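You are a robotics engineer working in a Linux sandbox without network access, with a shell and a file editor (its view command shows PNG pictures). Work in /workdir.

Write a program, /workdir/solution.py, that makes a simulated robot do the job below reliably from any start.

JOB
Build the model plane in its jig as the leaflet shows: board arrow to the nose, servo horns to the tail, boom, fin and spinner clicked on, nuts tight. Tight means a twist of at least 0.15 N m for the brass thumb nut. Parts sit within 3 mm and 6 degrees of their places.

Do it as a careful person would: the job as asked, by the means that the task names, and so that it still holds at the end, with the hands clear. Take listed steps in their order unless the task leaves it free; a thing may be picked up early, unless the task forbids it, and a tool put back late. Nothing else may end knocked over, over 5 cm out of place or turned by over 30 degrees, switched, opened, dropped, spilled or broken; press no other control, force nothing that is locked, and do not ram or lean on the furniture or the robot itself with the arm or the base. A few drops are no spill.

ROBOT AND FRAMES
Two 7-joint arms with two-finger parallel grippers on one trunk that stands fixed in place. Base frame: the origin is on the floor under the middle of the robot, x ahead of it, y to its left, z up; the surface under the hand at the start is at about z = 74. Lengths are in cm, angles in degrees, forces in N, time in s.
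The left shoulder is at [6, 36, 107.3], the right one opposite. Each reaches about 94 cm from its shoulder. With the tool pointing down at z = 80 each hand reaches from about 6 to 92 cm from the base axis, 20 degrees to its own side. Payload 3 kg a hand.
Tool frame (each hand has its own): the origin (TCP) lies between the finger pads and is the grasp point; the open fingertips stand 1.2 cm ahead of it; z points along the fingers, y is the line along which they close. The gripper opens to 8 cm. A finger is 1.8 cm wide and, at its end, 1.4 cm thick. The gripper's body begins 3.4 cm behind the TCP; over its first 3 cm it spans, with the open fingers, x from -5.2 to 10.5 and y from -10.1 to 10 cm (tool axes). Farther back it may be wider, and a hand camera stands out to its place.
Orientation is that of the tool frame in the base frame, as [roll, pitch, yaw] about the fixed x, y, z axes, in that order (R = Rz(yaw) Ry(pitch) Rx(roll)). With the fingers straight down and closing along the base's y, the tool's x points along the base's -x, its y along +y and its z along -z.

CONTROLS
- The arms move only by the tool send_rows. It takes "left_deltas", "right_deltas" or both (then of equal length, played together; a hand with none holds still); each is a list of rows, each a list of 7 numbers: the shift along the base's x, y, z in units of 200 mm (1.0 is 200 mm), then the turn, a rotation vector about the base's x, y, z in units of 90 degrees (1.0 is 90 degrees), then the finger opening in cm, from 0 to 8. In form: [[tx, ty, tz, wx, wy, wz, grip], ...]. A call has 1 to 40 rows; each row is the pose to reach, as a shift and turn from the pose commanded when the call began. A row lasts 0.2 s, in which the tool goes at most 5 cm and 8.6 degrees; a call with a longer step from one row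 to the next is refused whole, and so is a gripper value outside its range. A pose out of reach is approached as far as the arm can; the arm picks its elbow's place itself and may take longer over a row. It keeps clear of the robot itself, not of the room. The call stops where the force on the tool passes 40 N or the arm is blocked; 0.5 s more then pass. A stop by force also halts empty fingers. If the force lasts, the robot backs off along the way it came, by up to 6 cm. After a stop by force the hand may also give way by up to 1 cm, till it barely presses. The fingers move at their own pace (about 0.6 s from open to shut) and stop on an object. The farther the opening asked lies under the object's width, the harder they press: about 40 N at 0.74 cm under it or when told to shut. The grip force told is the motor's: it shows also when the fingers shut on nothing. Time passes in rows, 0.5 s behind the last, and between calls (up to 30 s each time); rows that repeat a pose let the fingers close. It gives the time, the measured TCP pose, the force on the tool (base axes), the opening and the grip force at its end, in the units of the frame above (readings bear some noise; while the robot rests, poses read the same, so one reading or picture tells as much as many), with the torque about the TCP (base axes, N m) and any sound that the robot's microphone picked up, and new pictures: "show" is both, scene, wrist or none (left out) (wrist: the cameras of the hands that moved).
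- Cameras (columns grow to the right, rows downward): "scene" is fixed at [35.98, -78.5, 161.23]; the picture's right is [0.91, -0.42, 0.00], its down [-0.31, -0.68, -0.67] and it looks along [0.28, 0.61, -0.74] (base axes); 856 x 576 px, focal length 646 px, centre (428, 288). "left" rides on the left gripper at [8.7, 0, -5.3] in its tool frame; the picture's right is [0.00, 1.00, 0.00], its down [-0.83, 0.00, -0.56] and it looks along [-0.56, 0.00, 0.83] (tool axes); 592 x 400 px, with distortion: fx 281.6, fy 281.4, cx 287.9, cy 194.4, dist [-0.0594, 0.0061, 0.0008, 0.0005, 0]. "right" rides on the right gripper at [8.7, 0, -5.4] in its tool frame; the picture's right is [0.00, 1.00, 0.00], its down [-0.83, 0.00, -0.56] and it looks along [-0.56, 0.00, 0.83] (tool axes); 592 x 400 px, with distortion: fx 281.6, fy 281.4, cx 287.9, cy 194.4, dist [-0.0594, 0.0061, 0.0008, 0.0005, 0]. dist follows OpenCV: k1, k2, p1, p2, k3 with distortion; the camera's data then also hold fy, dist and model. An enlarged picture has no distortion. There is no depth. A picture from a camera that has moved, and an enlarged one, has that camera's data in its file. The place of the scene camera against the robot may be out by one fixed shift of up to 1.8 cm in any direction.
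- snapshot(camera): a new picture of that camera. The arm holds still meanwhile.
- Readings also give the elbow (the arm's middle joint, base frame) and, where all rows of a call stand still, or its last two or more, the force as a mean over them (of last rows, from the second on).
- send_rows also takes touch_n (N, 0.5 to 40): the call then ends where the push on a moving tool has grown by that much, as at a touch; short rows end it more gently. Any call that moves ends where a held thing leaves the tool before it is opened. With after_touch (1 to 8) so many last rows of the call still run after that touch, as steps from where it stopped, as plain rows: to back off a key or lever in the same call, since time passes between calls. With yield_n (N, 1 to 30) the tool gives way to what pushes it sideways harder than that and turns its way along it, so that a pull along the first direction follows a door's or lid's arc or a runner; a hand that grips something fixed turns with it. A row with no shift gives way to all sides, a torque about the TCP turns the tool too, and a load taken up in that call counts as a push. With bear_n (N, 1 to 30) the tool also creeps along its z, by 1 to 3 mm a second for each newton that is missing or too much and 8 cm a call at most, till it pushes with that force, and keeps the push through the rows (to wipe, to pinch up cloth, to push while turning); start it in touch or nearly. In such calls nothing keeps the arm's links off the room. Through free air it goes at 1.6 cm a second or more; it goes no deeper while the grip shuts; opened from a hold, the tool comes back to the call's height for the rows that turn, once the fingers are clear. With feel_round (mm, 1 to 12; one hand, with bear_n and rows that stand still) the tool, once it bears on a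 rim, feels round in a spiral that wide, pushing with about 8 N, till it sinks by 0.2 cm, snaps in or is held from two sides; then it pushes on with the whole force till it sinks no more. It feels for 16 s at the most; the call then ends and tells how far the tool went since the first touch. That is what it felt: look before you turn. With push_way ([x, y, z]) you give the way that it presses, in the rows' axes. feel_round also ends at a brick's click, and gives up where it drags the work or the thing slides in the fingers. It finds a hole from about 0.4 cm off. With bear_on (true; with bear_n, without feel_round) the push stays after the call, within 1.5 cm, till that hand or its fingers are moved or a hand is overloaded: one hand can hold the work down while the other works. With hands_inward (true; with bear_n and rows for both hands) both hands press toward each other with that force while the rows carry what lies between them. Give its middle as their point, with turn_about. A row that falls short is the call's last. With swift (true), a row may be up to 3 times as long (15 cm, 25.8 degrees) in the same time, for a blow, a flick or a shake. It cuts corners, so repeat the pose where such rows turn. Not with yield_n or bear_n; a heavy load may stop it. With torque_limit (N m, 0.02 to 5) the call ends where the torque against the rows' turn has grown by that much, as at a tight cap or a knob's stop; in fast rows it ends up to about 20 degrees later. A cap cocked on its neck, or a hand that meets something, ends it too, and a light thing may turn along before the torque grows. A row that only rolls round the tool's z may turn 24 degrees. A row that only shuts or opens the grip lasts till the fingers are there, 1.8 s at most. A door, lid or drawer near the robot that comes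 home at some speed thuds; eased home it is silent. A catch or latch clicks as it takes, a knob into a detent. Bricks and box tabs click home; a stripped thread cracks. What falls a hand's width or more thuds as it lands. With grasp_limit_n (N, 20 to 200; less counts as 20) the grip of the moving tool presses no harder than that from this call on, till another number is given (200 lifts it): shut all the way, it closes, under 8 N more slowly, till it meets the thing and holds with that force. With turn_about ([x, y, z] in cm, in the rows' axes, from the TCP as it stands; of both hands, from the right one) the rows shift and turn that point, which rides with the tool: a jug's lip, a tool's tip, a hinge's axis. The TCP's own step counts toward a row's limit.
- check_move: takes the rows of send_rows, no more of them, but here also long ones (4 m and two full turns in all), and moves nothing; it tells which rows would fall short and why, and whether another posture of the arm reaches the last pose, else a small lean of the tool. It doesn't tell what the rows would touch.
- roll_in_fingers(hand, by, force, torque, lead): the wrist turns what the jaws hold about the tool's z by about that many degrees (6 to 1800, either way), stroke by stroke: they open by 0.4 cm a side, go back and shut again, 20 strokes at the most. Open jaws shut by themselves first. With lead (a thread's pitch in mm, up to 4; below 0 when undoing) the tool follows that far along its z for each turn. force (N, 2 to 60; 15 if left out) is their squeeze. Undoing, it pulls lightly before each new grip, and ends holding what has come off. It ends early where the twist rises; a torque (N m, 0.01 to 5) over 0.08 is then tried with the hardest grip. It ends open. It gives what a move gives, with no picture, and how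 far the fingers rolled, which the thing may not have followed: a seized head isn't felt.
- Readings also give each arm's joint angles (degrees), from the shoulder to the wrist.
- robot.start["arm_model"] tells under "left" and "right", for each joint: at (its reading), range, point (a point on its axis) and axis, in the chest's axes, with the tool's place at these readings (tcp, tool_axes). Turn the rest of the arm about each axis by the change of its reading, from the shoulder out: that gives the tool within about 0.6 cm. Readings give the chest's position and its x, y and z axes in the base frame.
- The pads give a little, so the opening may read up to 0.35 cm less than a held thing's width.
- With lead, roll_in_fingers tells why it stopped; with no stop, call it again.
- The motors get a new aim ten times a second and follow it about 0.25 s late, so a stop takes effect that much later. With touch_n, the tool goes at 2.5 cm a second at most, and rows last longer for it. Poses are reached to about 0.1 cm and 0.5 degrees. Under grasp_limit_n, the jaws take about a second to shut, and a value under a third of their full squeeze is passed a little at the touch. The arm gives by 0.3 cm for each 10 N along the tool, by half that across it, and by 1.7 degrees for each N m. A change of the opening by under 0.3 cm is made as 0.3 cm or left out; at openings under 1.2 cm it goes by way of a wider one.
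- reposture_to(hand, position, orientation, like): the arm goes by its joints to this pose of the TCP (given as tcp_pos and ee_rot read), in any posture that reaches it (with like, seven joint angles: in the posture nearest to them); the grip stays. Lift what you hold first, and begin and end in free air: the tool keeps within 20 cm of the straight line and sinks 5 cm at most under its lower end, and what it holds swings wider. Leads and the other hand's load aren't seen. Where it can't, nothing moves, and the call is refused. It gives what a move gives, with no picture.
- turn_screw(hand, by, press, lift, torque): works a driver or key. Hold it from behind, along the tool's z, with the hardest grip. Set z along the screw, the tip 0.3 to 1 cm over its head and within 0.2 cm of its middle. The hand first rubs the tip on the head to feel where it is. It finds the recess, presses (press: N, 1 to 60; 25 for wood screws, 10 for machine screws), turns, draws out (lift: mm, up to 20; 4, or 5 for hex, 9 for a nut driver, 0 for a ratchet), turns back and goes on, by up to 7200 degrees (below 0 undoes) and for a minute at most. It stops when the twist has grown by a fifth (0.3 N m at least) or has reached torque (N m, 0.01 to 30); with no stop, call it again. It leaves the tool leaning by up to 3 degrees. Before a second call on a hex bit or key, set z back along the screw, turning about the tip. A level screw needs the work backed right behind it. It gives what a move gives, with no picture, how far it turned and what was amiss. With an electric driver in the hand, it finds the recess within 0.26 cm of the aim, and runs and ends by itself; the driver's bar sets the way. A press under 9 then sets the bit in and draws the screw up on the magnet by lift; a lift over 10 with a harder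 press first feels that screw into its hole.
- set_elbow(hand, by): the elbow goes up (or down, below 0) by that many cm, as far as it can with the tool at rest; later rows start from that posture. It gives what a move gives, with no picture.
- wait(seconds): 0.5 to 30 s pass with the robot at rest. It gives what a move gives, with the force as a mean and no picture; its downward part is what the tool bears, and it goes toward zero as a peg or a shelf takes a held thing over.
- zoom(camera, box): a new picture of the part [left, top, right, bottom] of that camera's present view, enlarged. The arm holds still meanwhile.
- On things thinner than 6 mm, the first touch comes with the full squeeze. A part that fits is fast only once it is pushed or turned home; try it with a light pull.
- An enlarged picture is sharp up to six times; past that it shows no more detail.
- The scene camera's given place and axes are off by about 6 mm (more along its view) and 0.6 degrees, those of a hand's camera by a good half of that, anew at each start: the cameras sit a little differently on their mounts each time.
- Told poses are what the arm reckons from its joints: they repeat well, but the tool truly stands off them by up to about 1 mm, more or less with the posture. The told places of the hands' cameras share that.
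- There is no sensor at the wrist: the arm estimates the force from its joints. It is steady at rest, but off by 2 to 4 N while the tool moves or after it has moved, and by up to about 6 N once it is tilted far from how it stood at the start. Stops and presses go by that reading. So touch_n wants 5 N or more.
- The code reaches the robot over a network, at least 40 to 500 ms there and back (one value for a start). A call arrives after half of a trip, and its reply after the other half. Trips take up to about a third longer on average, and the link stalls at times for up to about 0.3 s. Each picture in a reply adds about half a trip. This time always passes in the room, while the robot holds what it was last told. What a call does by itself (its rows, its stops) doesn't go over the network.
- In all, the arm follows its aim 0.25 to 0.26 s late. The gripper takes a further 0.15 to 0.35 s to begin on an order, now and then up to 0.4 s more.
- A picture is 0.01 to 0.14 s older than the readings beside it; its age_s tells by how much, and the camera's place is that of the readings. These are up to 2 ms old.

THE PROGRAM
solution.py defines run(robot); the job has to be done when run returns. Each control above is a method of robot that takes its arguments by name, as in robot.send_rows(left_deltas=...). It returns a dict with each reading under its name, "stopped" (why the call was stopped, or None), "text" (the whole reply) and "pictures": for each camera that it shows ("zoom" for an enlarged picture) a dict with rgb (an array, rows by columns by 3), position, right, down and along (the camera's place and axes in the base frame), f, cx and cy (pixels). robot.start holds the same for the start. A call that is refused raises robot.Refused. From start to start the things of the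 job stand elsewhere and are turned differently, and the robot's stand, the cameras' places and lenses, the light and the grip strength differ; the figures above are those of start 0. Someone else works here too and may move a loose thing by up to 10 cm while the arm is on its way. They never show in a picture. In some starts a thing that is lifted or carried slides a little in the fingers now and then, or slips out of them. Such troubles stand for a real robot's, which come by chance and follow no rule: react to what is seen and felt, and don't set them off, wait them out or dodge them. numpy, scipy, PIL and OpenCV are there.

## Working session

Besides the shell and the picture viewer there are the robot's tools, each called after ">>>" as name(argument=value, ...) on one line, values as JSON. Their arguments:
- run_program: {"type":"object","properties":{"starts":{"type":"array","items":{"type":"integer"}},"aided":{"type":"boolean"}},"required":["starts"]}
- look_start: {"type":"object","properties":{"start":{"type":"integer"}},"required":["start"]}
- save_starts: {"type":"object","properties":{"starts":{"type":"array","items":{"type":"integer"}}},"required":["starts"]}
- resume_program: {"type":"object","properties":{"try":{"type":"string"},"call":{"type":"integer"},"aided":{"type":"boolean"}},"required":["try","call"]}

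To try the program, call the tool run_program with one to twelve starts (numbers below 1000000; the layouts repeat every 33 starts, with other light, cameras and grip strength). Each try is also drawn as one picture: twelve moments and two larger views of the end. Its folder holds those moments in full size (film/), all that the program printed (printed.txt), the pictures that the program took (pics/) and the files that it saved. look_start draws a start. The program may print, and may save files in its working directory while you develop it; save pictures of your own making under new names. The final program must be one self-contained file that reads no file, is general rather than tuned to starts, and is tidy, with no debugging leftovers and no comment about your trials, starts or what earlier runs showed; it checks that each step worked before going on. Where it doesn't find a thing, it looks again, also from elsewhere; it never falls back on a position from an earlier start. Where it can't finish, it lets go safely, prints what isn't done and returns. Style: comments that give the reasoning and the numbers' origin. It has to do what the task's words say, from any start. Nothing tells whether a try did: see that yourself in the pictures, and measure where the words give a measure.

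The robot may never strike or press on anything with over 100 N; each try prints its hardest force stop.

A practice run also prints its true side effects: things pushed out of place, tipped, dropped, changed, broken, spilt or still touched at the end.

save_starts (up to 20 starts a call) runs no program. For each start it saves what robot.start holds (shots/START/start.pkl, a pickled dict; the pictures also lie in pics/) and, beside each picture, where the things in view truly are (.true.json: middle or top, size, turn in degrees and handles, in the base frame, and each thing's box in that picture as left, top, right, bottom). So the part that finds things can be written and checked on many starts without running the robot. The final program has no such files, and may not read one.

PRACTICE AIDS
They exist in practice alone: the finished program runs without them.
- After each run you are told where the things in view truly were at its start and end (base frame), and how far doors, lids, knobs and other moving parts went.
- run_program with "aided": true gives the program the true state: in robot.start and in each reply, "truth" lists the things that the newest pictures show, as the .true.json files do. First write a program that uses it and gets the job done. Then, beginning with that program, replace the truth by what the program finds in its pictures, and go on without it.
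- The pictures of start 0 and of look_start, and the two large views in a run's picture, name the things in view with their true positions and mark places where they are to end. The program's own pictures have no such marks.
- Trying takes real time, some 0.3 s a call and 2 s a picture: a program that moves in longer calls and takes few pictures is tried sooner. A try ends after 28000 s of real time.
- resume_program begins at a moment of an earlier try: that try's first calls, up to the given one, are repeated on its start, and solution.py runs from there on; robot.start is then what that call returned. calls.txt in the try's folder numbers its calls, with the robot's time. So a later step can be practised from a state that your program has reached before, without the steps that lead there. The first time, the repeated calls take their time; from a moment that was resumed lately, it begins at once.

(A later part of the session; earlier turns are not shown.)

```bash
cd /workdir && cat src/i_plan.py
```

```text
# ----------------------------------------------------------------------------------------------
# Choosing arm and grip for a part, and the stops on the table that it may need on its way.
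# ----------------------------------------------------------------------------------------------

# From this far back along the tool the camera sees a part at 37 degrees to the fingers.
HOVER = 6.5


def lean(R):
    """The cost of tool axes: fingers straight down are best, and the line that they close along should be level."""
    down = np.degrees(np.arccos(np.clip(-R[..., 2, 2], -1, 1)))
    tilt = np.degrees(np.arcsin(np.minimum(np.abs(R[..., 2, 1]), 1)))
    return np.where((down < 92) & (tilt < 22), (down / 55) ** 2 + (tilt / 15) ** 2, np.inf)


class Stance:
    """An arm's way to stand at a part in the pose T: the margins' costs over a grip's shifts, and all other cost."""

    def __init__(self, T, crowding, cost):
        self.T, self.crowding, self.cost = T, crowding, cost


class Station:
    """Where a part is taken or left: any of some poses, which it leaves or enters by the shift `out`.
    That of a `step` is its seat, or lies `short` of it."""

    def __init__(self, bench, poses, obstacles, margins, out=3 * Z, step=None, short=0.0):
        self.bench, self.poses, self.obstacles, self.margins = bench, np.array(poses), obstacles, margins
        self.out, self.step, self.short, self.known = out, step, short, {}
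        self.upright = step is not None and step.fix == "thread"
        middle = self.poses[:, :3, 3].mean(0)
        self.points = obstacles.points[np.sum((obstacles.points - middle) ** 2, 1) < 34 ** 2]
        self.arms = [arm for arm in bench.arms if np.linalg.norm((middle - arm.chain.shoulder)[:2]) < 104]

    def leans(self, grip):
        costs = lean(self.poses @ grip.T)
        return np.where(costs < 1e-3, costs, np.inf) if self.upright else costs

    def stances(self, grip, arm):
        """The few best ways for that arm to stand here with that grip."""
        if grip not in self.known:
            self.known[grip] = [Stance(T, grip.crowding(T, self.points, self.bench.plane[2, 3], self.margins)
                                       + np.where(self.upright * grip.sideways, np.inf, 0)[:, None], cost)
                                for T, cost in zip(self.poses, self.leans(grip)) if cost < np.inf]
        if (grip, arm) not in self.known:
            found = []
            for stance in self.known[grip]:
                costs = grip.costs + stance.crowding
                tool = stance.T @ grip.at(costs.argmin())
                if costs.min() < np.inf and np.linalg.norm((tool[:3, 3] - arm.chain.shoulder)[:2]) < 90 \
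                        and self.obstacles.walled(apply(tool, PALM.points)) > 0.3:
                    q, strain = arm.chain.posture(tool)
                    if strain < 8 and self.obstacles.arm_gap(arm, q) > -0.5:
                        found.append((costs.min(), Stance(stance.T, stance.crowding, stance.cost + 0.4 * strain)))
            self.known[grip, arm] = [stance for _, stance in sorted(found, key=lambda f: f[0] + f[1].cost)[:5]]
        return self.known[grip, arm]

    def margin(self, cost):
        return next(margin for margin in self.margins if margin.cost == cost)


class Move:
    """One arm carries a part from `source` to `goal`, with the tool at `hold` in the part's frame."""

    def __init__(self, arm, grip, take, taken, put, left):
        costs = grip.costs + taken.crowding + left.crowding
        index = costs.argmin()
        self.cost = costs.flat[index] + taken.cost + left.cost
        if self.cost < np.inf:
            self.arm, self.grip, self.hold, self.source, self.goal = arm, grip, grip.at(index), taken.T, left.T
            self.take, self.put, self.shape, self.site = take, put, grip.shape, grip.T[:3, 3]
            self.opening = min(grip.width + 2 * take.margin(taken.crowding.flat[index]).pads, 8)
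            self.release = min(grip.width + 2 * put.margin(left.crowding.flat[index]).pads, 8)

    def __lt__(self, other):
        return self.cost < other.cost

    def follow(self, T, q, shifted, reserve=7):
        """The pose and posture after a straight shift, or None if the arm can't follow it all the way."""
        for s in np.linspace(0, 1, 5):
            here, last = shift(*s * shifted) @ T, q
            q = None if last is None else self.arm.chain.posture(here, last, reserve)[0]
            if q is None or np.abs(q - last).max() > 30 or self.take.obstacles.arm_gap(self.arm, q) < -0.6:
                return None
        return here, q

    def comes_and_goes(self, bench, taking, leaving):
        """Whether the empty hand gets to the part, by way of its `hover`, and away from it afterwards.
        What has gone wrong twice isn't tried a third time."""
        arm, parked = self.arm, (self.arm.parking, self.arm.parked)
        tried = [move.source @ move.hold for move in bench.failed if move.arm is arm and move.shape is self.shape]
        if sum(np.linalg.norm((T - taking[0])[:3, 3]) < 2 and angle_between(T, taking[0]) < 15 for T in tried) > 1 \
                or min(self.take.obstacles.hand_gaps(taking[0], self.opening)) < 0:
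            return False
        self.hover, back = (self.follow(T, q, -cm * T[:3, 2], 2) for (T, q), cm in ((taking, HOVER), (leaving, HOVER / 2)))
        return bool(self.hover and back
                    and bench.route(arm, parked, self.hover, self.take.obstacles.beside(self.shape, self.source), 8)
                    and bench.route(arm, back, parked, self.put.obstacles.beside(self.shape, self.goal), self.release))

    def works(self, bench):
        """Follows the whole move through, and keeps the pose and posture `above` its goal."""
        taking, leaving = ((T, self.arm.chain.posture(T)[0]) for T in (self.source @ self.hold, self.goal @ self.hold))
        self.above = self.follow(*leaving, self.put.out)
        return bool(self.above and self.comes_and_goes(bench, taking, leaving) and bench.route(
            self.arm, taking, self.above, self.take.obstacles, self.grip.width, (self.shape, inv(self.hold))))

    def swept(self):
        """The poses that the tool and the part go through near where the part lies."""
        return [self.source @ self.hold @ shift(0, 0, -back) for back in np.linspace(0, HOVER, 5)], [self.source]


class Drag(Move):
    """A move that draws a part along just over the table.  The jaws may stand askew, and then turn it as they shut."""

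    LIFT = 0.25

    def __init__(self, arm, grip, take, taken):
        super().__init__(arm, grip, take, taken, take, taken)
        tool, site = self.source @ self.hold, apply(self.source, grip.T[:3, 3])
        across = self.source[:3, grip.axis] * np.sign(grip.T[grip.axis, 1])
        self.turned = shift(*site) @ turn(Z, np.degrees(swing(Z, across, tool[:3, 1]))) @ shift(*-site) @ self.source

    def swept(self):
        way = (self.goal - self.source)[:3, 3]
        shifts = [shift(*s * way + self.LIFT * Z) for s in np.linspace(0, 1, 2 + int(np.linalg.norm(way)))]
        return ([S @ self.source @ self.hold for S in shifts] + super().swept()[0],
                [S @ T for S in shifts for T in (self.source, self.turned)])

    def works(self, bench):
        obstacles, (tools, poses) = self.take.obstacles, self.swept()
        if any(obstacles.gap(self.shape, T) < (0.1 if k > 3 else -0.1) for k, T in enumerate(poses)) \
                or any(np.any(np.less(obstacles.hand_gaps(T, self.opening), (0.1, 0.4))) for T in tools[1:]):
            return False
        taking = self.source @ self.hold, self.arm.chain.posture(self.source @ self.hold)[0]
        leaving = self.follow(*taking, (self.goal - self.source)[:3, 3])
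        return bool(leaving) and self.comes_and_goes(bench, taking, leaving)


class Push(Drag):
    """A finger pushes a part along the table with one of its four sides.  With the jaws open, most of the gripper's
    body stands to one side of that finger, so this works in corners where no grip does.

    The `numbers` are the tool's yaw, pitch and roll, the finger's place along the tool's y, the length of the push,
    and how high the tip stays over the table and how far beside the part's middle.  Each has a range and a stride."""

    LOW, HIGH, STRIDE = np.array([(-180, 180, 150), (-35, 52, 90), (-30, 30, 60), (-4, 4, 16), (2.5, 17, 30),
                                  (0.2, 1.0, 1.6), (-0.4, 0.4, 2.4)]).T
    SINK = 0

    def __init__(self, arm, part, take, side, numbers):
        self.arm, self.shape, self.source, self.take, self.put = arm, part.shape, part.T, take, take
        self.side, self.numbers, self.site = side, numbers, part.shape.middle
        yaw, pitch, roll, offset, length, *more = numbers
        R = turn(Z, yaw) @ turn(X, roll) @ turn(Y, pitch) @ DOWN
        self.opening = self.release = 2 * abs(offset)
        self.facing, self.cost = apply(R, side), (pitch / 50) ** 2 + (roll / 30) ** 2 + length / 12
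        tips = [apply(T, shape.cloud) for shape, T in fingers(R, self.opening)[::1 if offset > 0 else -1]]
        self.hold = inv(part.T) @ pose(R, self.place(part, tips, *more))
        self.goal = shift(*length * self.way) @ part.T

    def place(self, part, tips, lift, beside):
        """Where the TCP starts.  This also settles the `way` that the part goes, the way `off` it at the end,
        and by how much the finger's `overlap` with the part is more than enough."""
        self.way = unit(self.facing * (1, 1, 0))
        # Coordinates along the push, across it and up from what the part lies on, under its middle.
        frame = pose(np.c_[self.way, np.cross(Z, self.way), Z], np.r_[apply(part.T, self.site)[:2], part.level])
        body, tip = apply(inv(frame) @ part.T, part.shape.cloud), tips[0] @ frame[:3, :3]
        body = body[np.abs(body[:, 1]) < 1]
        z, lowest, top = lift - np.min(tips, (0, 1))[2], tip[:, 2].min(), body[:, 2].max(initial=0)
        face = tip[tip[:, 2] < lowest + np.clip(top - lowest - z, 0.3, 1.5)]
        x, y, self.off = body[:, 0].min(initial=0) - 0.45 - face[:, 0].max(), beside - face[:, 1].mean(), -0.4 * self.way
        # A part that is only caught by its upper third rolls aside, and a side that slants may tip it or ride up on it.
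        self.overlap = 0.65 * top + 0.15 - z - tip[np.abs(tip[:, 1] + y) < 0.25, 2].min(initial=9)
        self.cost += (self.facing[2] / 0.45) ** 2 + lift + abs(beside)
        return apply(frame, (x, y, z))

    def margins(self, empty, full):
        """The room to spare at places along the way, among obstacles without the part and with it."""
        start, way = self.source @ self.hold, (self.goal - self.source)[:3, 3]
        yield self.overlap
        # The places on the way in, along and out lie 0.5 cm apart, lest a corner be missed between them.
        back = -start[:3, 2]
        along = [(s * way - self.SINK * Z, empty) for s in np.linspace(0, 1, 2 + int(2 * np.linalg.norm(way)))]
        places = [(cm * back, full) for cm in np.arange(HOVER, 0, -0.5)] + along[:-1] \
            + [(way + cm * back, empty) for cm in np.arange(0.5, 4, 0.5)]
        # Most pushes don't fit, and a few places far apart show that soonest.
        spread = (places[k::7] for k in (3, 0, 5, 1, 4, 2, 6))
        for shifted, obstacles in itertools.chain([(0 * way, full), along[-1]], *spread):
            yield self.arm.chain.slack(shift(*shifted) @ start) + 0.1
            yield min(np.add(obstacles.hand_gaps(shift(*shifted) @ start, self.opening), (0.1, -0.1)))
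        # Far out, the wrist comes down over the fuselage.
        for shifted, _ in (along[0], along[-1]):
            q = self.arm.chain.posture(shift(*shifted) @ start, reserve=2)[0]
            yield 0 if q is None else (empty.arm_gap(self.arm, q) + 1) / 4

    def swept(self):
        way = (self.goal - self.source)[:3, 3]
        poses = [shift(*s * way) @ self.source for s in np.linspace(0, 1, 2 + int(2 * np.linalg.norm(way)))]
        return [T @ self.hold for T in poses] + Move.swept(self)[0], poses

    def works(self, bench):
        start, way = self.source @ self.hold, (self.goal - self.source)[:3, 3]
        taking = start, self.arm.chain.posture(start, reserve=2)[0]
        leaving = self.follow(*taking, way, 2)
        return bool(leaving) and self.comes_and_goes(bench, taking, leaving)


class Wipe(Push):
    """Where no finger gets behind a part, a fingertip bears on its top and draws it along.
    The last of the `numbers` is the angle from the `side` to that way."""

    LOW, HIGH, STRIDE = np.array([(-180, 180, 150), (-50, 55, 100), (-45, 45, 90), (-4, 4, 16), (2.5, 17, 30),
                                  (-50, 50, 150)]).T
    SINK = 0.7

    def place(self, part, tips, angle):
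        self.way, self.off = apply(turn(Z, angle), self.side), self.SINK * Z
        body, middle = apply(part.T, part.shape.cloud), apply(part.T, self.site)
        top = body[np.linalg.norm((body - middle)[:, :2], axis=1) < 0.7, 2].max(initial=part.level)
        # The tip's end, an edge or a corner of it comes down on the part; the other finger has to stay off the table.
        lowest, other = np.min(tips, 1)[:, 2]
        self.overlap = top - part.level + other - lowest - 0.2
        return np.r_[(middle - tips[0][tips[0][:, 2] < lowest + 0.12].mean(0))[:2], top + self.SINK - lowest]


class Places:
    """How awkward it would be to take a part that was shifted over the table, and how far it can slide each way."""

    def __init__(self, bench, part):
        self.bench, self.middle, things = bench, apply(part.T, part.shape.middle), bench.obstacles(part)
        self.outline = apply(part.T, part.shape.cloud)[::5, :2]
        things.around(self.middle, 32 + part.shape.radius)
        # The gripper's body comes down to 4 cm over the table and reaches 10.3 cm to each side.
        self.tall, self.every = (np.unique(np.round(2 * things.points[things.points[:, 2] > part.level + z, :2]), axis=0) / 2
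                                 for z in (3.7, -1))
        self.every, least = cKDTree(self.every), min(things.gap(part.shape, part.T) - 0.03, 0.1)
        self.free = [next((cm - 0.5 for cm in np.arange(0.5, 18, 0.5) if not bench.on_table(self.middle + cm * way)
                           or things.gap(part.shape, shift(*cm * way) @ part.T) < least), 18)
                     for way in ring(0, 0, 0, 1, 72)]
        self.here = self.cost(np.zeros(3))

    def cost(self, way):
        reach = min(np.linalg.norm((self.middle + way - arm.chain.shoulder)[:2]) for arm in self.bench.arms)
        (x, y), narrow = (self.tall - (self.middle + way)[:2]).T, np.zeros(6)
        # How far tall things reach into a circle of 12 cm, along each of six lines through its middle.
        np.maximum.at(narrow, (np.degrees(np.arctan2(y, x)) // 30 % 6).astype(int), 12 - np.hypot(x, y))
        return narrow.max() / 4 + narrow.mean() / 2 + max(reach - 75, 0) / 2 + max(35 - reach, 0) \
            + max(3 - self.every.query(self.outline + way[:2], distance_upper_bound=3)[0].min(), 0) / 2

    def blocked(self, way, veer=0):
        return np.linalg.norm(way) > self.free[round((np.degrees(np.arctan2(way[1], way[0])) + veer) / 5) % 72]

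    def gain(self, way):
        """How much better the place at the end of that shift is; nothing if the part can't slide there."""
        return 0 if self.blocked(way) else self.here - self.cost(way)

    def risk(self, way):
        """A part that is pushed may veer by some 10 degrees: the cost of what it would then run into."""
        return 0.7 * sum(self.blocked(way, veer) for veer in (-10, -5, 5, 10))


def moves(kind, take, put):
    """The moves from one station to another, about in the order of their cost."""
    bounds = [(grip.cost + take.leans(grip).min() + put.leans(grip).min(), grip) for grip in kind.grips]
    waiting = []
    for bound, grip in sorted((b for b in bounds if b[0] < np.inf), key=lambda b: b[0]):
        # What a grip costs beyond this bound is seldom under 0.5.
        while waiting and waiting[0].cost < bound + 0.5:
            yield heapq.heappop(waiting)
        for arm in take.arms:
            if arm in put.arms and grip.costs.min() < np.inf:
                for taken in take.stances(grip, arm):
                    for move in (Move(arm, grip, take, taken, put, left) for left in put.stances(grip, arm)):
                        if move.cost < np.inf:
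                            heapq.heappush(waiting, move)
    yield from sorted(waiting)


class Planner(Bench):
    def __init__(self, robot):
        super().__init__(robot)
        self.steps, self.failed, self.touches, spare = leaflet_steps(), [], [], list(self.parts)
        for step in self.steps:
            step.part = spare.pop([part.kind for part in spare].index(step.kind))

    def target(self, step):
        """Where the step's part belongs, and the way out from there."""
        base = self.plane if step.on is None else step.on.part.T if step.on.part.mounted else self.target(step.on)[0]
        return base @ step.place, base[:3, :3] @ step.out

    def coming(self, steps):
        """The parts of those steps that are still to do, as they will stand."""
        return [(step.kind.shape, self.target(step)[0]) for step in steps if not step.part.mounted]

    def source(self, part, T, obstacles, margins=TAKING):
        return Station(self, [T @ S for S in part.kind.alike], obstacles, margins)

    def seat(self, step, obstacles, short=0.0):
        """The station at the step's place, or `short` of it for a grip that can't go the whole way."""
        T, out = self.target(step)
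        return Station(self, [shift(*short * out) @ T @ S for S in step.kind.alike], obstacles, LEAVING,
                       (step.lead + 1 - short) * out, step, short)

    def surroundings(self, step):
        """The things round the step's part as they will stand at its turn."""
        earlier = [other for other in self.steps[:self.steps.index(step)] if not other.part.mounted]
        return Obstacles(self.plane, self.things(step.part, *[other.part for other in earlier]) + self.coming(earlier))

    def seats(self, step):
        """The step's seat, and one short of it where pegs or a pocket would hold the part there."""
        then, holds = self.surroundings(step), step.lead > 1.05 and not step.level
        return [self.seat(step, then, short) for short in (0, 0.55)[:1 + holds]]

    def spots(self, part, obstacles):
        """Free places on the table, away from the plane as it will be: two in easy reach of both arms, one of each."""
        things = Obstacles(self.plane, obstacles.things + self.coming(self.steps))
        spots = apply(self.plane, [(x, y, 0) for x in range(-52, 46, 2) for y in np.arange(part.shape.radius - 38, 20, 2)])
        free = cKDTree(things.points[:, :2]).query(spots[:, :2])[0] - part.shape.radius
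        spots, costs = spots[free > 2], np.maximum(9 - free[free > 2], 0) / 2
        away = np.linalg.norm(spots - part.T[:3, 3], axis=1)
        each = []
        for arm in self.arms:
            reach, apart = (np.linalg.norm((spots - point)[:, :2], axis=1)
                            for point in (arm.chain.shoulder, self.other(arm).parking[:3, 3]))
            each.append(np.maximum(reach - 62, 0) / 8 + np.maximum(42 - reach, 0) / 6 + np.maximum(32 - apart, 0) / 3)
        chosen = []
        for awkward in (np.max(each, 0), np.max(each, 0), *each):
            chosen += itertools.islice((spot for spot in spots[np.argsort(costs + awkward + away / 60)]
                                        if all(np.linalg.norm(spot - other) > 12 for other in chosen)), 1)
        return chosen

    def stops(self, part, obstacles):
        """Stations on the table, for each way that the part can lie.  The hand can turn a part by some 85 degrees
        between two stops, so the part may also be left on an edge, to rock the last 14 degrees by itself."""
        stations, table = [], self.plane[2, 3]
        for spot in self.spots(part, obstacles):
            for rest in part.kind.rests:
                centred = shift(*-apply(rest, part.shape.middle)[:2]) @ rest
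                tilts = [turn(axis, 14 * s) for axis in (X, Y) for s in SIDES]
                for count, rocks in ((18, [np.eye(4)]), (8, tilts))[:1 + (rest[2, :3] @ part.T[2, :3] < 0.7)]:
                    poses = [part.kind.grounded(shift(*spot) @ S @ rock @ centred, table)
                             for S in spins(count) for rock in rocks]
                    stations.append(Station(self, poses, obstacles, LEAVING[:1]))
        return stations

    def onward(self, part, take, via, seats, count, limit):
        """The first move of a way to one of the seats by `count` of the stops, whose last move costs under the limit."""
        if not count:
            for seat in seats:
                cheap = itertools.takewhile(lambda move: move.cost < limit, moves(part.kind, take, seat))
                sound = (move for move in cheap if move.cost + 3 * move.grip.cost < limit)
                for move in itertools.islice(sound, 12):
                    if move.works(self):
                        return move
            return None
        for stop in via:
            tried = [take.poses[0]]
            for move in itertools.islice(moves(part.kind, take, stop), 80):
                if len(tried) < 6 and time.process_time() < self.patience \
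                        and not any(part.kind.same(move.goal, goal, 1, 50) for goal in tried) and move.works(self):
                    tried.append(move.goal)
                    # The part won't lie just as planned, so the hand must have the wider margin there.
                    there = self.source(part, part.kind.settled(move.goal, self.plane[2, 3]),
                                        (stop if count > 1 else seats[0]).obstacles, TAKING[:1])
                    if self.onward(part, there, via, seats, count - 1, limit):
                        return move
        return None

    def ways(self, part, obstacles, seats, tries):
        """The first move toward one of the seats, for the first of these (stops, limit) pairs that has one, or None."""
        take, via = self.source(part, part.T, obstacles), self.stops(part, obstacles)
        for count, limit in tries:
            self.patience = time.process_time() + 2 * limit + 5
            move = self.onward(part, take, via, seats, count, limit)
            if move:
                return move
        return None

    def plan(self, step):
        """The next move for the step's part, as things will stand at the step's turn, or None.
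        A stop on the table is worth it where it leads to a much better hold."""
        return self.ways(step.part, self.surroundings(step), self.seats(step), ((0, 5), (1, 5), (0, 14), (1, 14), (2, 14)))

    def clearing(self, step, room=0.2):
        """A move that takes the step's part from its place now, best to where it can be mounted from, or None.
        If it has to be a push, that leaves the hand so much `room`."""
        part, now = step.part, self.obstacles(step.part)
        take = self.source(part, part.T, now)
        # What lies upside down is best turned onto its side.
        via = sorted(self.stops(part, now), key=lambda stop: part.T[2, 2] < -0.7 and abs(stop.poses[0][2, 2]) > 0.5)
        best = (move for stop in via for move in itertools.islice(moves(part.kind, take, stop), 12))
        anywhere = next((move for move in best if move.works(self)), None)
        if anywhere:
            return self.ways(part, now, self.seats(step), ((1, 5), (1, 14))) or anywhere
        return self.drag(part, take) or self.push(part, room)

    def endangered(self, step):
        """Whether the step's part lies where the plane will grow, or where it will be out of the hand's way by then."""
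        ahead = self.coming(self.steps[:self.steps.index(step)])
        return Obstacles(self.plane, ahead).gap(step.kind.shape, step.part.T) < 1.5 or not self.plan(step)

    def drag(self, part, take):
        """A way to draw a part that no grip can lift to where the hand has room and reach for it, or None."""
        places, ways = Places(self, part), np.vstack([ring(0, 0, 0, r, 24) for r in (3, 6, 9, 13, 17)])
        gains = np.array([places.gain(way) - np.linalg.norm(way) / 15 for way in ways])
        goals = [shift(*ways[k]) for k in np.argsort(-gains) if gains[k] > 0.5]
        self.patience = time.process_time() + 60
        # The better half of the places is worth a search through all the pinches.
        half = len(goals) // 2
        for some in filter(None, (goals[:half:1 + half // 15], goals[half::1 + half // 10])):
            for grip in part.kind.pinches(part.T[2, :3]) if time.process_time() < self.patience else ():
                for arm in take.arms if take.leans(grip).min() < np.inf and grip.costs.min() < np.inf else ():
                    for move in (Drag(arm, grip, take, taken) for taken in take.stances(grip, arm)[:2]):
                        for goal in some:
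                            move.goal = goal @ move.source
                            if move.works(self):
                                return move
        return None

    def push(self, part, wanted, manner=Push):
        """A way to push a part to a better place with the `wanted` room to spare, or None.  That room is often a narrow
        one among the numbers: many guesses are strewn over their ranges, then the better ones are varied ever less."""
        places, random, count = Places(self, part), self.random, len(manner.LOW)
        take = self.source(part, part.T, self.obstacles(part))
        empty = Obstacles(self.plane, take.obstacles.things, 0.8).around(places.middle, 36)
        full = empty.beside(part.shape, part.T).around(places.middle, 24)

        def rated(arm, side, numbers, bar):
            push = manner(arm, part, take, side, numbers)
            way = (push.goal - push.source)[:3, 3]
            gain, least = places.gain(way), 0.6
            base = min(gain, 5) - push.cost - places.risk(way) if gain > 0.2 * places.here else -np.inf
            for margin in push.margins(empty, full) if base > -np.inf else ():
                least = min(least, margin)
                if base + 12 * least < bar:
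                    break
            return base + 12 * least, least, push

        guesses = []
        for arm, side in itertools.product(take.arms, (X, -X, Y, -Y)):
            strewn = random.uniform(manner.LOW, manner.HIGH, (1000, count))
            guesses += heapq.nlargest(8, (rated(arm, side, numbers, -25) for numbers in strewn))
        for keep, step in ((48, 0.12), (28, 0.06), (16, 0.03), (12, 0.015)):
            guesses = heapq.nlargest(keep, (guess for guess in guesses if guess[0] > -np.inf))
            for k, _ in itertools.product(range(len(guesses)), range(90)):
                merit, _, push = guesses[k]
                varied = push.numbers + step * manner.STRIDE * random.normal(size=count) * (random.random(count) < 0.5)
                varied[1:] = np.clip(varied, manner.LOW, manner.HIGH)[1:]
                guesses[k] = max(guesses[k], rated(push.arm, push.side, varied, merit))
        self.log("  pushes", [(round(m, 1), round(l, 2)) for m, l, _ in sorted(guesses, reverse=True)[:5]])
        return next((push for _, least, push in sorted(guesses, reverse=True) if least > wanted and push.works(self)), None)

    def second_grip(self, step):
        """A move that takes the step's part where it stands, not quite home, with room to push it on."""
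        part, (T, out), obstacles = step.part, self.target(step), self.obstacles(step.part)
        proud = (part.T - T)[:3, 3] @ out
        for short in (0, 0.15, 0.55) if proud > 0.8 else (0, 0.15):
            seat = self.seat(step, obstacles, short)
            for move in itertools.islice((m for m in moves(part.kind, seat, seat) if m.source is m.goal), 12):
                if move.works(self):
                    move.source = shift(*(proud - short) * out) @ move.goal
                    return move
        return None

    def blocker(self, step, staying, room):
        """The step of the loose part that is most in the way of the hand at this step's part, or None."""
        near = {other: other.part.T for other in self.steps if other is not step and other not in staying
                and not other.part.mounted and other.part.T is not None
                and np.linalg.norm((other.part.T - step.part.T)[:3, 3]) < 20 + other.kind.shape.radius}
        for other in near:
            other.part.T = None
        move = near and self.clearing(step, room)
        for other, T in near.items():
            other.part.T = T
        if not move:
            return None
        tools, poses = move.swept()
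        gaps = {}
        for other, T in near.items():
            thing = Obstacles(self.plane, [(other.kind.shape, T)])
            gaps[other] = min(*(min(thing.hand_gaps(tool, move.opening)) for tool in tools),
                              *(thing.gap(step.kind.shape, place) for place in poses))
        return min(gaps, key=gaps.get) if min(gaps.values()) < 2 else None
```

```bash
cd /workdir && cat src/j_job.py
```

```text
# ----------------------------------------------------------------------------------------------
# The job: taking parts, setting them down or in place, and checking each of these.
# ----------------------------------------------------------------------------------------------

# With fewer edge points than these in view, a part counts as hidden.
FEW = 40


class Job(Planner):
    def take_stock(self):
        """Finds the jig, the leaflet and the parts, and how the cameras truly sit."""
        self.plane = self.find_jig([Picture(self.robot.start["pictures"][arm.side], arm.camera, fingers(arm.tool, arm.gap))
                                    for arm in self.arms])
        # Nothing on the bench is higher than the leaflet's 25 cm, so these moves need no map.
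        for x, y, z in ((46, 24, 112), (38, 26, 122), (56, 28, 116)):
            if self.plane is None:
                for arm, s in zip(self.arms, (1, -1)):
                    T = shift(x, s * y, z) @ DOWN
                    arm.swing_to(arm.chain.posture(T)[0], T)
                self.plane = self.find_jig([arm.picture() for arm in self.arms])
        if self.plane is None:
            raise Trouble("the jig wasn't found")
        pictures = []
        for round in range(3):
            pictures += self.survey(round)
            if self.calibrate(pictures):
                self.leaflet = self.find_leaflet(pictures)
                self.locate([part for part in self.parts if part.T is None], pictures, dropped=round > 0)
                if self.leaflet is not None and all(part.T is not None for part in self.parts):
                    return
        if self.leaflet is None:
            raise Trouble("the fuselage and the leaflet didn't both show clearly")

    def views(self, arm, part, T, near):
        """Pictures of a part in the pose T: a close one round the point `near`, and a whole one if the part is large."""
        if part.shape.radius < 4:
            return [arm.picture(apply(T, part.shape.middle), part.shape.radius + 0.3)]
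        return [arm.picture(near, 3.0), arm.picture()]

    def lies_free(self, part, pictures):
        """Whether the part shows clearly on the table in these pictures, and leans on nothing."""
        return self.locate([part], pictures, dropped=True) and self.settle(part, part.T, pictures, 0.3).support > 0.5 \
            and self.obstacles(part).gap(part.shape, part.T) > 0.3

    def proud(self, step, T):
        """How far out a part in the pose T stands on its pegs or in its pocket; None if it doesn't stand there."""
        seat, out = self.target(step)
        proud = (T - seat)[:3, 3] @ out
        return proud if -0.4 < proud < step.lead - 0.3 and step.kind.same(T, shift(*proud * out) @ seat, 0.3, 8) else None

    def lies_otherwise(self, step, pictures):
        """Whether the step's part is found where a fall may have left it: in its place, on the jig or the plane,
        or where it showed only weakly on the table.  The likeliest places get a close look from three sides."""
        part, (seat, out), table = step.part, self.target(step), self.plane[2, 3]
        guesses = [] if part.T is None else [part.T]
        guesses += [shift(*cm * out) @ seat for cm in np.arange(0, step.lead + 0.5, 0.5)] + self.aloft(part, pictures)
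        fits = sorted((self.settle(part, T, pictures, 0.7, True) for T in guesses), key=lambda fit: -fit.proof)
        part.T = None
        twins = [other.T for other in self.parts if other.kind is part.kind and other.T is not None]
        fits = [fit for fit in fits if fit.proof > 0.33 and not any(part.kind.same(fit.T, T, 0.6, 181) for T in twins)]
        for _ in range(3):
            if not fits:
                break
            middle = apply(fits[0].T, part.shape.middle)
            here = [fit for fit in fits if part.kind.same(fit.T, fits[0].T, 1 + part.shape.radius / 2, 181)]
            fits, close = [fit for fit in fits if fit not in here], list(self.look_round(middle, part.shape.radius + 1))
            best = max((self.settle(part, fit.T, close, 0.6, True) for fit in here[:12]), key=lambda fit: fit.proof)
            best = self.settle(part, best.T, close, 0.3, True)
            proud, flat = self.proud(step, best.T), part.kind.settled(best.T, table)
            self.log("  aloft", part.kind.name, f"{here[0].proof:.2f} {best.proof:.2f}/{best.count}", show(inv(self.plane) @ best.T), proud, self.obstacles(part).gap(part.shape, best.T))
            if best.proof > 0.45:
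                if proud is not None:
                    part.T, part.pushes = shift(*proud * out) @ part.kind.nearest(seat, best.T), 1
                else:
                    part.T = flat if part.kind.same(best.T, flat, 0.3, 6) else best.T
                return True
        return False

    def search(self, step):
        """Looks for a part that isn't where it was thought to be: round where it was last, then all over the table."""
        part, pictures = step.part, []
        for picture in () if part.last_seen is None else self.look_round(np.r_[part.last_seen[:2], self.plane[2, 3]]):
            pictures.append(picture)
            if len(pictures) > 1 and self.lies_free(part, pictures):
                return
        for round in range(4):
            if pictures and self.lies_otherwise(step, pictures):
                return
            pictures = self.survey(round) if round < 3 else []
            if pictures and self.lies_free(part, pictures):
                return
        raise Failure(f"the {part.kind.name} wasn't found")

    def sight(self, arm, part, move, T, slack):
        """The pose of a part that is about to be taken, from a close look; it was thought to be T."""
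        site = move.site
        fit = self.settle(part, T, self.views(arm, part, T, apply(T, site)), slack)
        self.log("  sight", f"{fit.support:.2f}/{fit.count}", fit.moved[:3], np.degrees(fit.moved[3:]))
        if fit.count < FEW or part.pushes and fit.support < 0.45:
            # The plane is in the camera's way, or a part in its place shows edge on: what was seen before has to do.
            fit.T = T
        elif fit.support < 0.45:
            part.lose(apply(T, part.shape.middle))
            raise Trouble("it isn't where it was")
        if part.kind.round and abs(T[2, 2]) > 0.7:
            # A round part shows no turn about its axis.
            fit.T = shift(*(apply(fit.T, site) - apply(T, site))) @ T
        part.T = part.kind.grounded(part.kind.nearest(fit.T, T), apply(T, part.shape.points)[:, 2].min())
        # The slant of a small round part is hard to see, and matters little.
        if not part.kind.same(part.T, T, 0.8 * slack, (25 if part.kind.round else 10) * slack):
            raise Trouble("it has moved a little")
        return part.T

    def close_in(self, arm, tool):
        arm.go(tool @ shift(0, 0, -3.0))
        left = np.linalg.norm(arm.feel(tool, 8, 0.4))
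        if left > 0.25:
            self.touches.append(tool[:3, 3])
            raise Trouble(f"the hand touched something {left:.1f} cm early")

    def approach(self, part, move):
        """Brings the open hand to a part.  As that may be moved meanwhile, it is looked at again on the way."""
        arm = move.arm
        self.park(self.other(arm))
        self.travel(arm, *move.hover)
        arm.jaws(move.opening)
        T = self.sight(arm, part, move, move.source, 0.5)
        if isinstance(move, Push):
            T = shift(*apply(T, move.site) - apply(move.source, move.site)) @ move.source
        if min(self.obstacles(part).hand_gaps(T @ move.hold, move.opening)) < -0.1:
            raise Trouble("it lies a little otherwise, and leaves no room for that grip")
        self.close_in(arm, T @ move.hold)

    def take(self, part, move):
        """Grips a part, after a last look just before the jaws shut."""
        arm, site = move.arm, move.site
        self.approach(part, move)
        self.sight(arm, part, move, part.T, 0.35)
        # Cardboard buckles under the jaws' full force.  Along its chord even their least limit, 20 N, dents it,
        # which draws its holes together; jaws that are only asked for 0.35 cm less than its length press with 11 N.
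        chordwise = part.kind.card and move.grip.axis == 0
        arm.shut(20 if move.grip.askew or part.kind.card else 200, move.grip.thickness - 0.35 if chordwise else 0)
        self.log("  shut", "gap %.2f of %.2f" % (arm.gap, move.grip.width), arm.reply[arm.side + "_grasp_force"])
        # The pads give by up to 0.35 cm, and a round part sinks into their grooves.
        if not (arm.holds and move.grip.thickness - 0.55 < arm.gap < move.grip.width + 0.15):
            raise Trouble(f"the jaws shut to {arm.gap:.1f} cm, not {move.grip.thickness:.1f} cm")
        # Shutting centres the part between the pads and turns its faces square to them.
        off = apply(inv(arm.tool) @ part.T, site) - apply(inv(move.hold), site)
        part.in_hand = shift(*off * (1, 0, 1)) @ inv(move.hold)

    def check_hold(self, arm, part, pictures):
        """Measures how the part sits in the fingers, and returns whether it was in view for that.
        It can slide along the pads and turn about their normal."""
        T, others = arm.tool @ part.in_hand, self.things(part)
        firm = Fit(part.shape, T, pictures, (0.07, 0.06, 0.07, 0.7, 1.0, 0.7), 0.25, arm.tool, arm.tool[:3, 3], others)
        slid = Fit(part.shape, T, pictures, (0.5, 0.06, 0.5, 1.0, 10, 1.0), 1.0, arm.tool, arm.tool[:3, 3], others)
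        fit = slid if slid.support > firm.support + 0.06 else firm
        self.log("  hold", f"{firm.support:.2f} {slid.support:.2f}/{firm.count}", firm.moved[:3], np.degrees(firm.moved[3:]), slid.moved[:3], np.degrees(slid.moved[3:]))
        if firm.count < FEW:
            return False
        if fit.support < 0.4:
            raise Trouble("it doesn't show in the fingers as it should")
        part.in_hand = inv(arm.tool) @ fit.T
        return True

    def base_seen(self, step, pictures, part_pose):
        """How far off these pictures show what the step's part goes on: this takes out the arm's own error."""
        base, where = step.on and step.on.part, self.target(step)[0][:3, 3]
        shape, T = (base.shape, base.T) if base else (FUSELAGE, self.plane)
        others = [thing for thing in self.things(step.part, base) if thing[0] is not shape] + [(step.kind.shape, part_pose)]
        fit = Fit(shape, T, pictures, (0.12, 0.12, 0.1, *[0.7 if base else 0.2] * 3), 0.3, pivot=where, others=others)
        self.log("  base", f"{fit.support:.2f}/{fit.count}", fit.moved[:3], np.degrees(fit.moved[3:]), np.sqrt(np.diag(fit.covariance))[:3] * 10)
        return fit.T @ inv(T) if fit.support > 0.35 else np.eye(4)

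    def let_go(self, arm, part, opening):
        part.T, part.in_hand = arm.tool @ part.in_hand, None
        arm.jaws(opening)
        arm.back_off(HOVER / 2)

    def set_down(self, part, move, T):
        """Sets the held part down on the table, in about the pose T."""
        arm = move.arm
        self.travel(arm, shift(0, 0, 3) @ T @ move.hold, part=part)
        self.check_hold(arm, part, self.views(arm, part, arm.tool @ part.in_hand, arm.tool[:3, 3]))
        tool = part.kind.grounded(T @ move.hold @ part.in_hand, self.plane[2, 3] + 0.04) @ inv(part.in_hand)
        arm.go(shift(0, 0, 0.8) @ tool, 1.0)
        left = np.linalg.norm(arm.feel(tool))
        self.log("  down", left)
        if left > 0.5:
            self.touches.append(tool[:3, 3])
            raise Trouble(f"it touched something {left:.1f} cm over the table")
        self.let_go(arm, part, move.release)
        part.T = part.kind.settled(part.T, self.plane[2, 3])

    def draw_out(self, part, move):
        """Draws the held part along and lets it go.  How it lies then is left to a new look."""
        arm = move.arm
        arm.go(shift(0, 0, move.LIFT) @ arm.aim)
        arm.feel(move.goal @ inv(move.source) @ arm.aim, 8, 0.6)
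        self.log("  drawn", arm.reply.get("stopped"))
        arm.feel(shift(0, 0, -move.LIFT) @ arm.aim)
        self.let_go(arm, part, move.release)
        self.park(arm)
        part.lose(apply(part.T, part.shape.middle))

    def shove(self, part, push):
        """Moves a part along, gently, with the finger that stands behind it or over it.  It is left to a new look."""
        arm = push.arm
        if push.SINK:
            arm.feel(shift(0, 0, -push.SINK - 0.3) @ arm.aim)
            arm.bear(-Z, 5)
            self.log("  bears", arm.tool[:3, 3], arm.force)
        start = arm.aim
        arm.feel(push.goal @ inv(push.source) @ start, 12 if push.SINK else 8, 0.6)
        self.log("  pushed", arm.reply.get("stopped"), arm.force)
        part.T = arm.aim @ inv(start) @ part.T
        try:
            arm.go(shift(*push.off) @ arm.aim, 0.4)
            arm.back_off(HOVER / 2)
            self.park(arm)
        finally:
            part.lose(apply(part.T, part.shape.middle))

    def push_in(self, arm, tool, out, searching):
        """Pushes against `out`, if need be feeling round for the holes; returns how far the hand then is from `tool`."""
        arm.bear(-out, 12, **({"feel_round": 3} if searching else {}))
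        self.log("  on", "left %.2f" % ((arm.tool - tool)[:3, 3] @ out), apply(inv(tool), arm.tool[:3, 3]), arm.force, arm.clicked, said(arm))
        return (arm.tool - tool)[:3, 3] @ out

    def insert(self, step, move):
        """Brings the held part onto its pegs or into its pocket, aiming by pictures that show both."""
        arm, part = move.arm, step.part
        seat, out = self.target(step)
        self.travel(arm, *move.above, part=part)
        for _ in range(3):
            pictures = self.views(arm, part, arm.tool @ part.in_hand, arm.tool[:3, 3])
            pictures += [arm.picture(seat[:3, 3] + step.lead / 2 * out, 4.5)] if len(pictures) < 2 else []
            if not self.check_hold(arm, part, pictures):
                # The propeller's blade can stand between camera and spinner; from farther out it doesn't.
                self.travel(arm, shift(*6 * out) @ move.above[0], part=part)
                self.check_hold(arm, part, self.views(arm, part, arm.tool @ part.in_hand, arm.tool[:3, 3]))
                self.travel(arm, *move.above, part=part)
            goal = self.base_seen(step, pictures, arm.tool @ part.in_hand) @ move.goal
            tool, way = goal @ inv(part.in_hand), np.linalg.norm(move.put.out) - 1
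            arm.go(shift(*(way + 0.4) * out) @ tool, 0.4)
            left = -arm.feel(tool) @ out
            self.log("  in", "left %.2f of %.2f" % (left, way), arm.force, (arm.reply["stopped"] or "")[:60], arm.clicked)
            if left > 0.15 and step.fix != "thread":
                # It stands on the tips of its pegs, or only rubs on them.
                left = self.push_in(arm, tool, out, left > way - 0.45)
                if 1.4 < left < way - 0.45:
                    # A wing meets its second peg 2.9 cm after the first.
                    left = self.push_in(arm, tool, out, True)
            # A nut sinks 0.4 cm over the stud's tip before it meets the thread.
            if left < way - (0.25 if step.fix == "thread" else 0.45):
                return
            arm.go(shift(*(way + 1) * out) @ tool, 0.5)
        raise Trouble("it doesn't go in")

    def press(self, arm, step):
        """Pushes the held part home; one that has to click, harder each time till it does."""
        if arm.opening and step.fix == "click":
            arm.shut(20)
        for newtons in (14, 22, 30) if step.fix == "click" else (8,):
            arm.bear(-self.target(step)[1], newtons)
            self.log("  press", newtons, arm.tool[:3, 3], arm.force, said(arm))
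            if arm.clicked:
                break

    def tighten(self, arm):
        """Runs a nut down its 1 mm thread.  0.25 N m leaves room for the wrist's error over the 0.15 asked for."""
        for _ in range(6):
            reply = arm.call("roll_in_fingers", hand=arm.side, by=1800, force=15, torque=0.25, lead=1.0)
            arm.aim, arm.opening, arm.grasp = arm.tool, arm.gap, None
            self.log("  roll", arm.tool[:3, 3], arm.gap, said(arm))
            if reply["stopped"]:
                return "torque asked" in reply["stopped"]
        return False

    def check_seat(self, arm, step, fast):
        """Looks at the part in its place, and returns how far out it stands along its way in.
        One that was heard or felt to be `fast` is there even if it shows badly."""
        part, (seat, out) = step.part, self.target(step)
        axes = pose(np.c_[unit(np.cross(self.plane[:3, 1], out)), self.plane[:3, 1], out], (0, 0, 0))
        felt = (part.T - seat)[:3, 3] @ out
        for back in (0, 6):
            if back:
                self.travel(arm, shift(*back * out) @ arm.aim)
            pictures = self.views(arm, part, part.T, seat[:3, 3])
            pictures += [arm.picture(seat[:3, 3], 4.5)] if len(pictures) < 2 else []
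            drift = self.base_seen(step, pictures, part.T)
            home, others = drift @ part.kind.nearest(seat, part.T), [(shape, drift @ T) for shape, T in self.things(part)]
            # What stopped short in the hand may still stand there, or may have dropped home since.
            fits = {cm: Fit(part.shape, shift(*cm * out) @ home, pictures, (0.06, 0.06, 0.4, 1.5, 1.5, 1.5), 0.7, axes,
                            home[:3, 3] + cm * out, others) for cm in ((0, felt) if felt > 0.9 and not fast else (0,))}
            start, fit = max(fits.items(), key=lambda item: item[1].support)
            if fit.count >= FEW:
                break
        self.log("  seat", f"{fit.support:.2f}/{fit.count}", fit.moved[:3] + start * Z, np.degrees(fit.moved[3:]))
        if fit.support < 0.4 and not fast:
            part.lose(seat[:3, 3])
            raise Trouble("it doesn't show in its place")
        # Pegs and pockets leave less slant than a picture from above can tell.
        moved = fit.moved * (1, 1, 1, 0, 0, 1) * (fit.support >= 0.4)
        part.T = inv(drift) @ fit.frame @ nudge(moved) @ inv(fit.frame) @ shift(*start * out) @ home
        return start + moved[2]

    def mount(self, step, move):
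        """Puts the held part in its place, or pushes it on there, and checks that it is home and fast."""
        arm, part = move.arm, step.part
        arm.clicked = False
        if not part.pushes:
            self.insert(step, move)
        if step.fix == "thread":
            fast = self.tighten(arm)
        else:
            if part.pushes or (step.fix == "click" or step.level) and not move.put.short:
                self.press(arm, step)
            fast = arm.clicked and step.fix == "click"
        part.pushes += 1
        self.let_go(arm, part, move.release)
        proud = self.check_seat(arm, step, fast)
        # The task allows 0.3 cm; a picture tells the depth to about 0.1.
        if fast and proud > 0.4:
            raise Failure(f"the {part.kind.name} is stuck {proud:.1f} cm short of its place")
        part.mounted = fast or step.fix is None and proud < 0.22

    def carry_out(self, part, move):
        """Makes a move and returns whether it went well.  If not, it gets to a state that the job can go on from."""
        self.log(part.kind.name, "mount" if move.put.step else type(move).__name__.lower(), describe(move))
        try:
            if isinstance(move, Push):
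                self.approach(part, move)
                self.shove(part, move)
            else:
                self.take(part, move)
                if move.put.step:
                    self.mount(move.put.step, move)
                elif isinstance(move, Drag):
                    self.draw_out(part, move)
                else:
                    self.set_down(part, move, move.goal)
            self.checkpoint()
            return True
        except Trouble as trouble:
            print(f"{part.kind.name}: {trouble}")
            self.log("  TROUBLE", trouble)
            self.failed.append(move)
            self.recover(part, move)
            self.checkpoint()
            return False

    def make_room(self, step, waiting, room):
        """Moves a neighbour of the step's part away, if that helps; returns whether it does."""
        blocker = self.blocker(step, waiting, room)
        if blocker:
            self.log(step.kind.name, "blocked by", blocker.kind.name)
            self.advance(blocker, False, (*waiting, step))
        return bool(blocker)

    def free(self, step, waiting):
        """Does something for a part that the hand can't get at: moves a neighbour away, or else draws the part along
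        under a fingertip or pushes it with very little room.  Returns whether there was a way."""
        if self.make_room(step, waiting, 0.2):
            return True
        push = self.push(step.part, 0.2, Wipe) or self.push(step.part, 0.1) or self.push(step.part, 0.1, Wipe)
        if push:
            self.carry_out(step.part, push)
        return bool(push) or self.make_room(step, waiting, 0.1)

    def find_lost(self):
        """Looks for the parts whose poses are unknown.  After a touch where all should be free, the loose parts
        round there are checked first, as one of them may have been moved."""
        while self.touches:
            pictures = list(self.look_round(np.r_[self.touches.pop()[:2], self.plane[2, 3]]))
            for part in [part for part in self.parts if part.T is not None and not (part.mounted or part.pushes)]:
                fit = self.settle(part, part.T, pictures, 0.4)
                self.log("  review", part.kind.name, f"{fit.support:.2f}/{fit.count}", fit.moved[:3])
                if fit.count >= FEW and (fit.support < 0.45 or not part.kind.same(fit.T, part.T, 0.3, 25)):
                    part.lose(apply(part.T, part.shape.middle))
        for step in self.steps:
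            if step.part.T is None:
                self.search(step)

    def attempt(self, step, mounting, waiting):
        """Does the next thing toward what `advance` is to do, and returns whether that is done."""
        part = step.part
        self.find_lost()
        if not (mounting or waiting or self.endangered(step)):
            return True
        # What doesn't go home when it is pushed on twice is lifted out and put in anew.
        move = 0 < part.pushes < (5 if step.level else 3) and self.second_grip(step)
        if not move:
            if part.pushes and step.level:
                raise Failure(f"the {part.kind.name} doesn't go home on its shaft")
            part.pushes = 0
            move = mounting and self.plan(step) or self.clearing(step)
        if move:
            return self.carry_out(part, move) and bool(part.mounted or waiting)
        if not self.free(step, waiting):
            raise Failure(f"the {part.kind.name} lies where no hand can take it")
        return False

    def advance(self, step, mounting, waiting=()):
        """Mounts the step's part or, ahead of its turn, sees to it that it can be mounted then.
        If other steps are `waiting` for the room that the part takes up, it only goes out of their way."""
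        for _ in range(24):
            try:
                if self.attempt(step, mounting, waiting):
                    return
            except Trouble as trouble:
                print(f"{step.kind.name}: {trouble}")
                self.log("  TROUBLE outside", trouble)
        raise Failure(f"the {step.kind.name} gave trouble time after time")

    def lay_down(self, arm):
        """Lowers whatever the hand may hold till it touches something, and lets it go."""
        if arm.holds:
            arm.feel(shift(0, 0, TABLE + 1.3 - arm.aim[2, 3]) @ arm.aim, 6, 0.4)
            arm.jaws(arm.gap + 0.7)
            arm.back_off(HOVER / 2)

    def recover(self, part, move):
        """After a trouble the hand draws back.  A part that it still holds goes back to the table by feel alone,
        and is looked for anew like one that has slipped out."""
        arm, T, table = move.arm, move.source, self.plane[2, 3]
        if part.in_hand is None:
            arm.jaws(arm.opening if arm.grasp is None else move.opening)
            if np.linalg.norm((arm.tool - T @ move.hold)[:3, 3]) < HOVER - 1:
                arm.feel(move.hover[0], 12, 0.8)
            return
        try:
            if apply(T, part.shape.points)[:, 2].min() > table + 0.3:
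                spot = self.spots(part, self.obstacles(part))[0]
                T = part.kind.grounded(shift(*spot - apply(T, part.shape.middle)) @ T, table)
            if arm.holds:
                self.travel(arm, shift(0, 0, 6) @ T @ move.hold, part=part)
        finally:
            part.lose(arm.tool[:3, 3])
            self.lay_down(arm)

    def straighten(self, step):
        """Mounting the spinner can turn the propeller, which the leaflet shows upright.  If it has, the jaws close
        loosely round the upper blade, which is 1.6 cm wide at their tips, and swing it back."""
        part, seat = step.part, step.kind.nearest(self.target(step)[0], step.part.T)
        hub, back, part.mounted = apply(seat, part.shape.middle), shift(0, 0, -HOVER), False
        arm, tool = min(((arm, pose(self.plane @ S @ DOWN, hub + 5.8 * Z)) for arm in self.arms for S in spins(2)),
                        key=lambda choice: sum(choice[0].chain.posture(choice[1] @ up)[1] for up in (np.eye(4), back)))
        self.park(self.other(arm))
        self.travel(arm, tool @ back)
        arm.jaws(5)
        for swings in range(4):
            pictures, others = self.views(arm, part, seat, hub + 2 * Z), self.things(part)
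            fit = max((Fit(part.shape, seat @ turn(Z, angle), pictures, (0.1, 0.1, 0.15, 1, 1, 4), 0.4, seat, hub, others)
                       for angle in range(-56, 57, 8)), key=lambda fit: fit.proof)
            angle = np.degrees(rotvec(inv(seat) @ fit.T)[2])
            self.log("  propeller turned by %.1f" % angle, f"{fit.support:.2f}/{fit.count}", arm.side, arm.tool[:3, 0])
            if fit.support < 0.4:
                raise Failure("the propeller doesn't show upright")
            # The task allows 6 degrees; a picture tells the angle to about one.
            part.T, part.mounted = seat @ turn(Z, angle), abs(angle) < 5
            if abs(angle) < 3 or swings == 3:
                return
            # The hand leans with the blade by 25 degrees at most; a blade that slants more needs a wider gap.
            leaning = np.clip(angle, -25, 25)
            start = pose(seat @ turn(Z, leaning) @ inv(seat) @ tool, apply(part.T @ inv(seat), tool[:3, 3]))
            self.travel(arm, start @ back)
            self.close_in(arm, start)
            arm.jaws(1.75 + abs(angle - leaning) / 20)
            arm.feel(tool)
            arm.jaws(5)
            arm.back_off(HOVER)

    def build(self):
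        for k, step in enumerate(self.steps):
            # From the boom on, the plane overhangs the table: first clear away what would be caught under it.
            for later in self.steps[k + 1:] if step.kind is BOOM and not step.part.mounted else ():
                self.advance(later, False)
                self.checkpoint()
            if not step.part.mounted:
                self.advance(step, True)
        self.straighten(self.steps[-2])

    def finish(self):
        """Lets go of what is still held, takes the hands clear and tells what isn't done."""
        for arm in self.arms if self.plane is not None else ():
            try:
                self.lay_down(arm)
                self.park(arm)
            except Trouble as trouble:
                print(f"The {arm.side} hand isn't clear: {trouble}")
        left = [step.kind.name for step in self.steps if not step.part.mounted]
        print(f"Not mounted: {', '.join(left)}." if left else "The plane is built.")

    def checkpoint(self):
        pass
```

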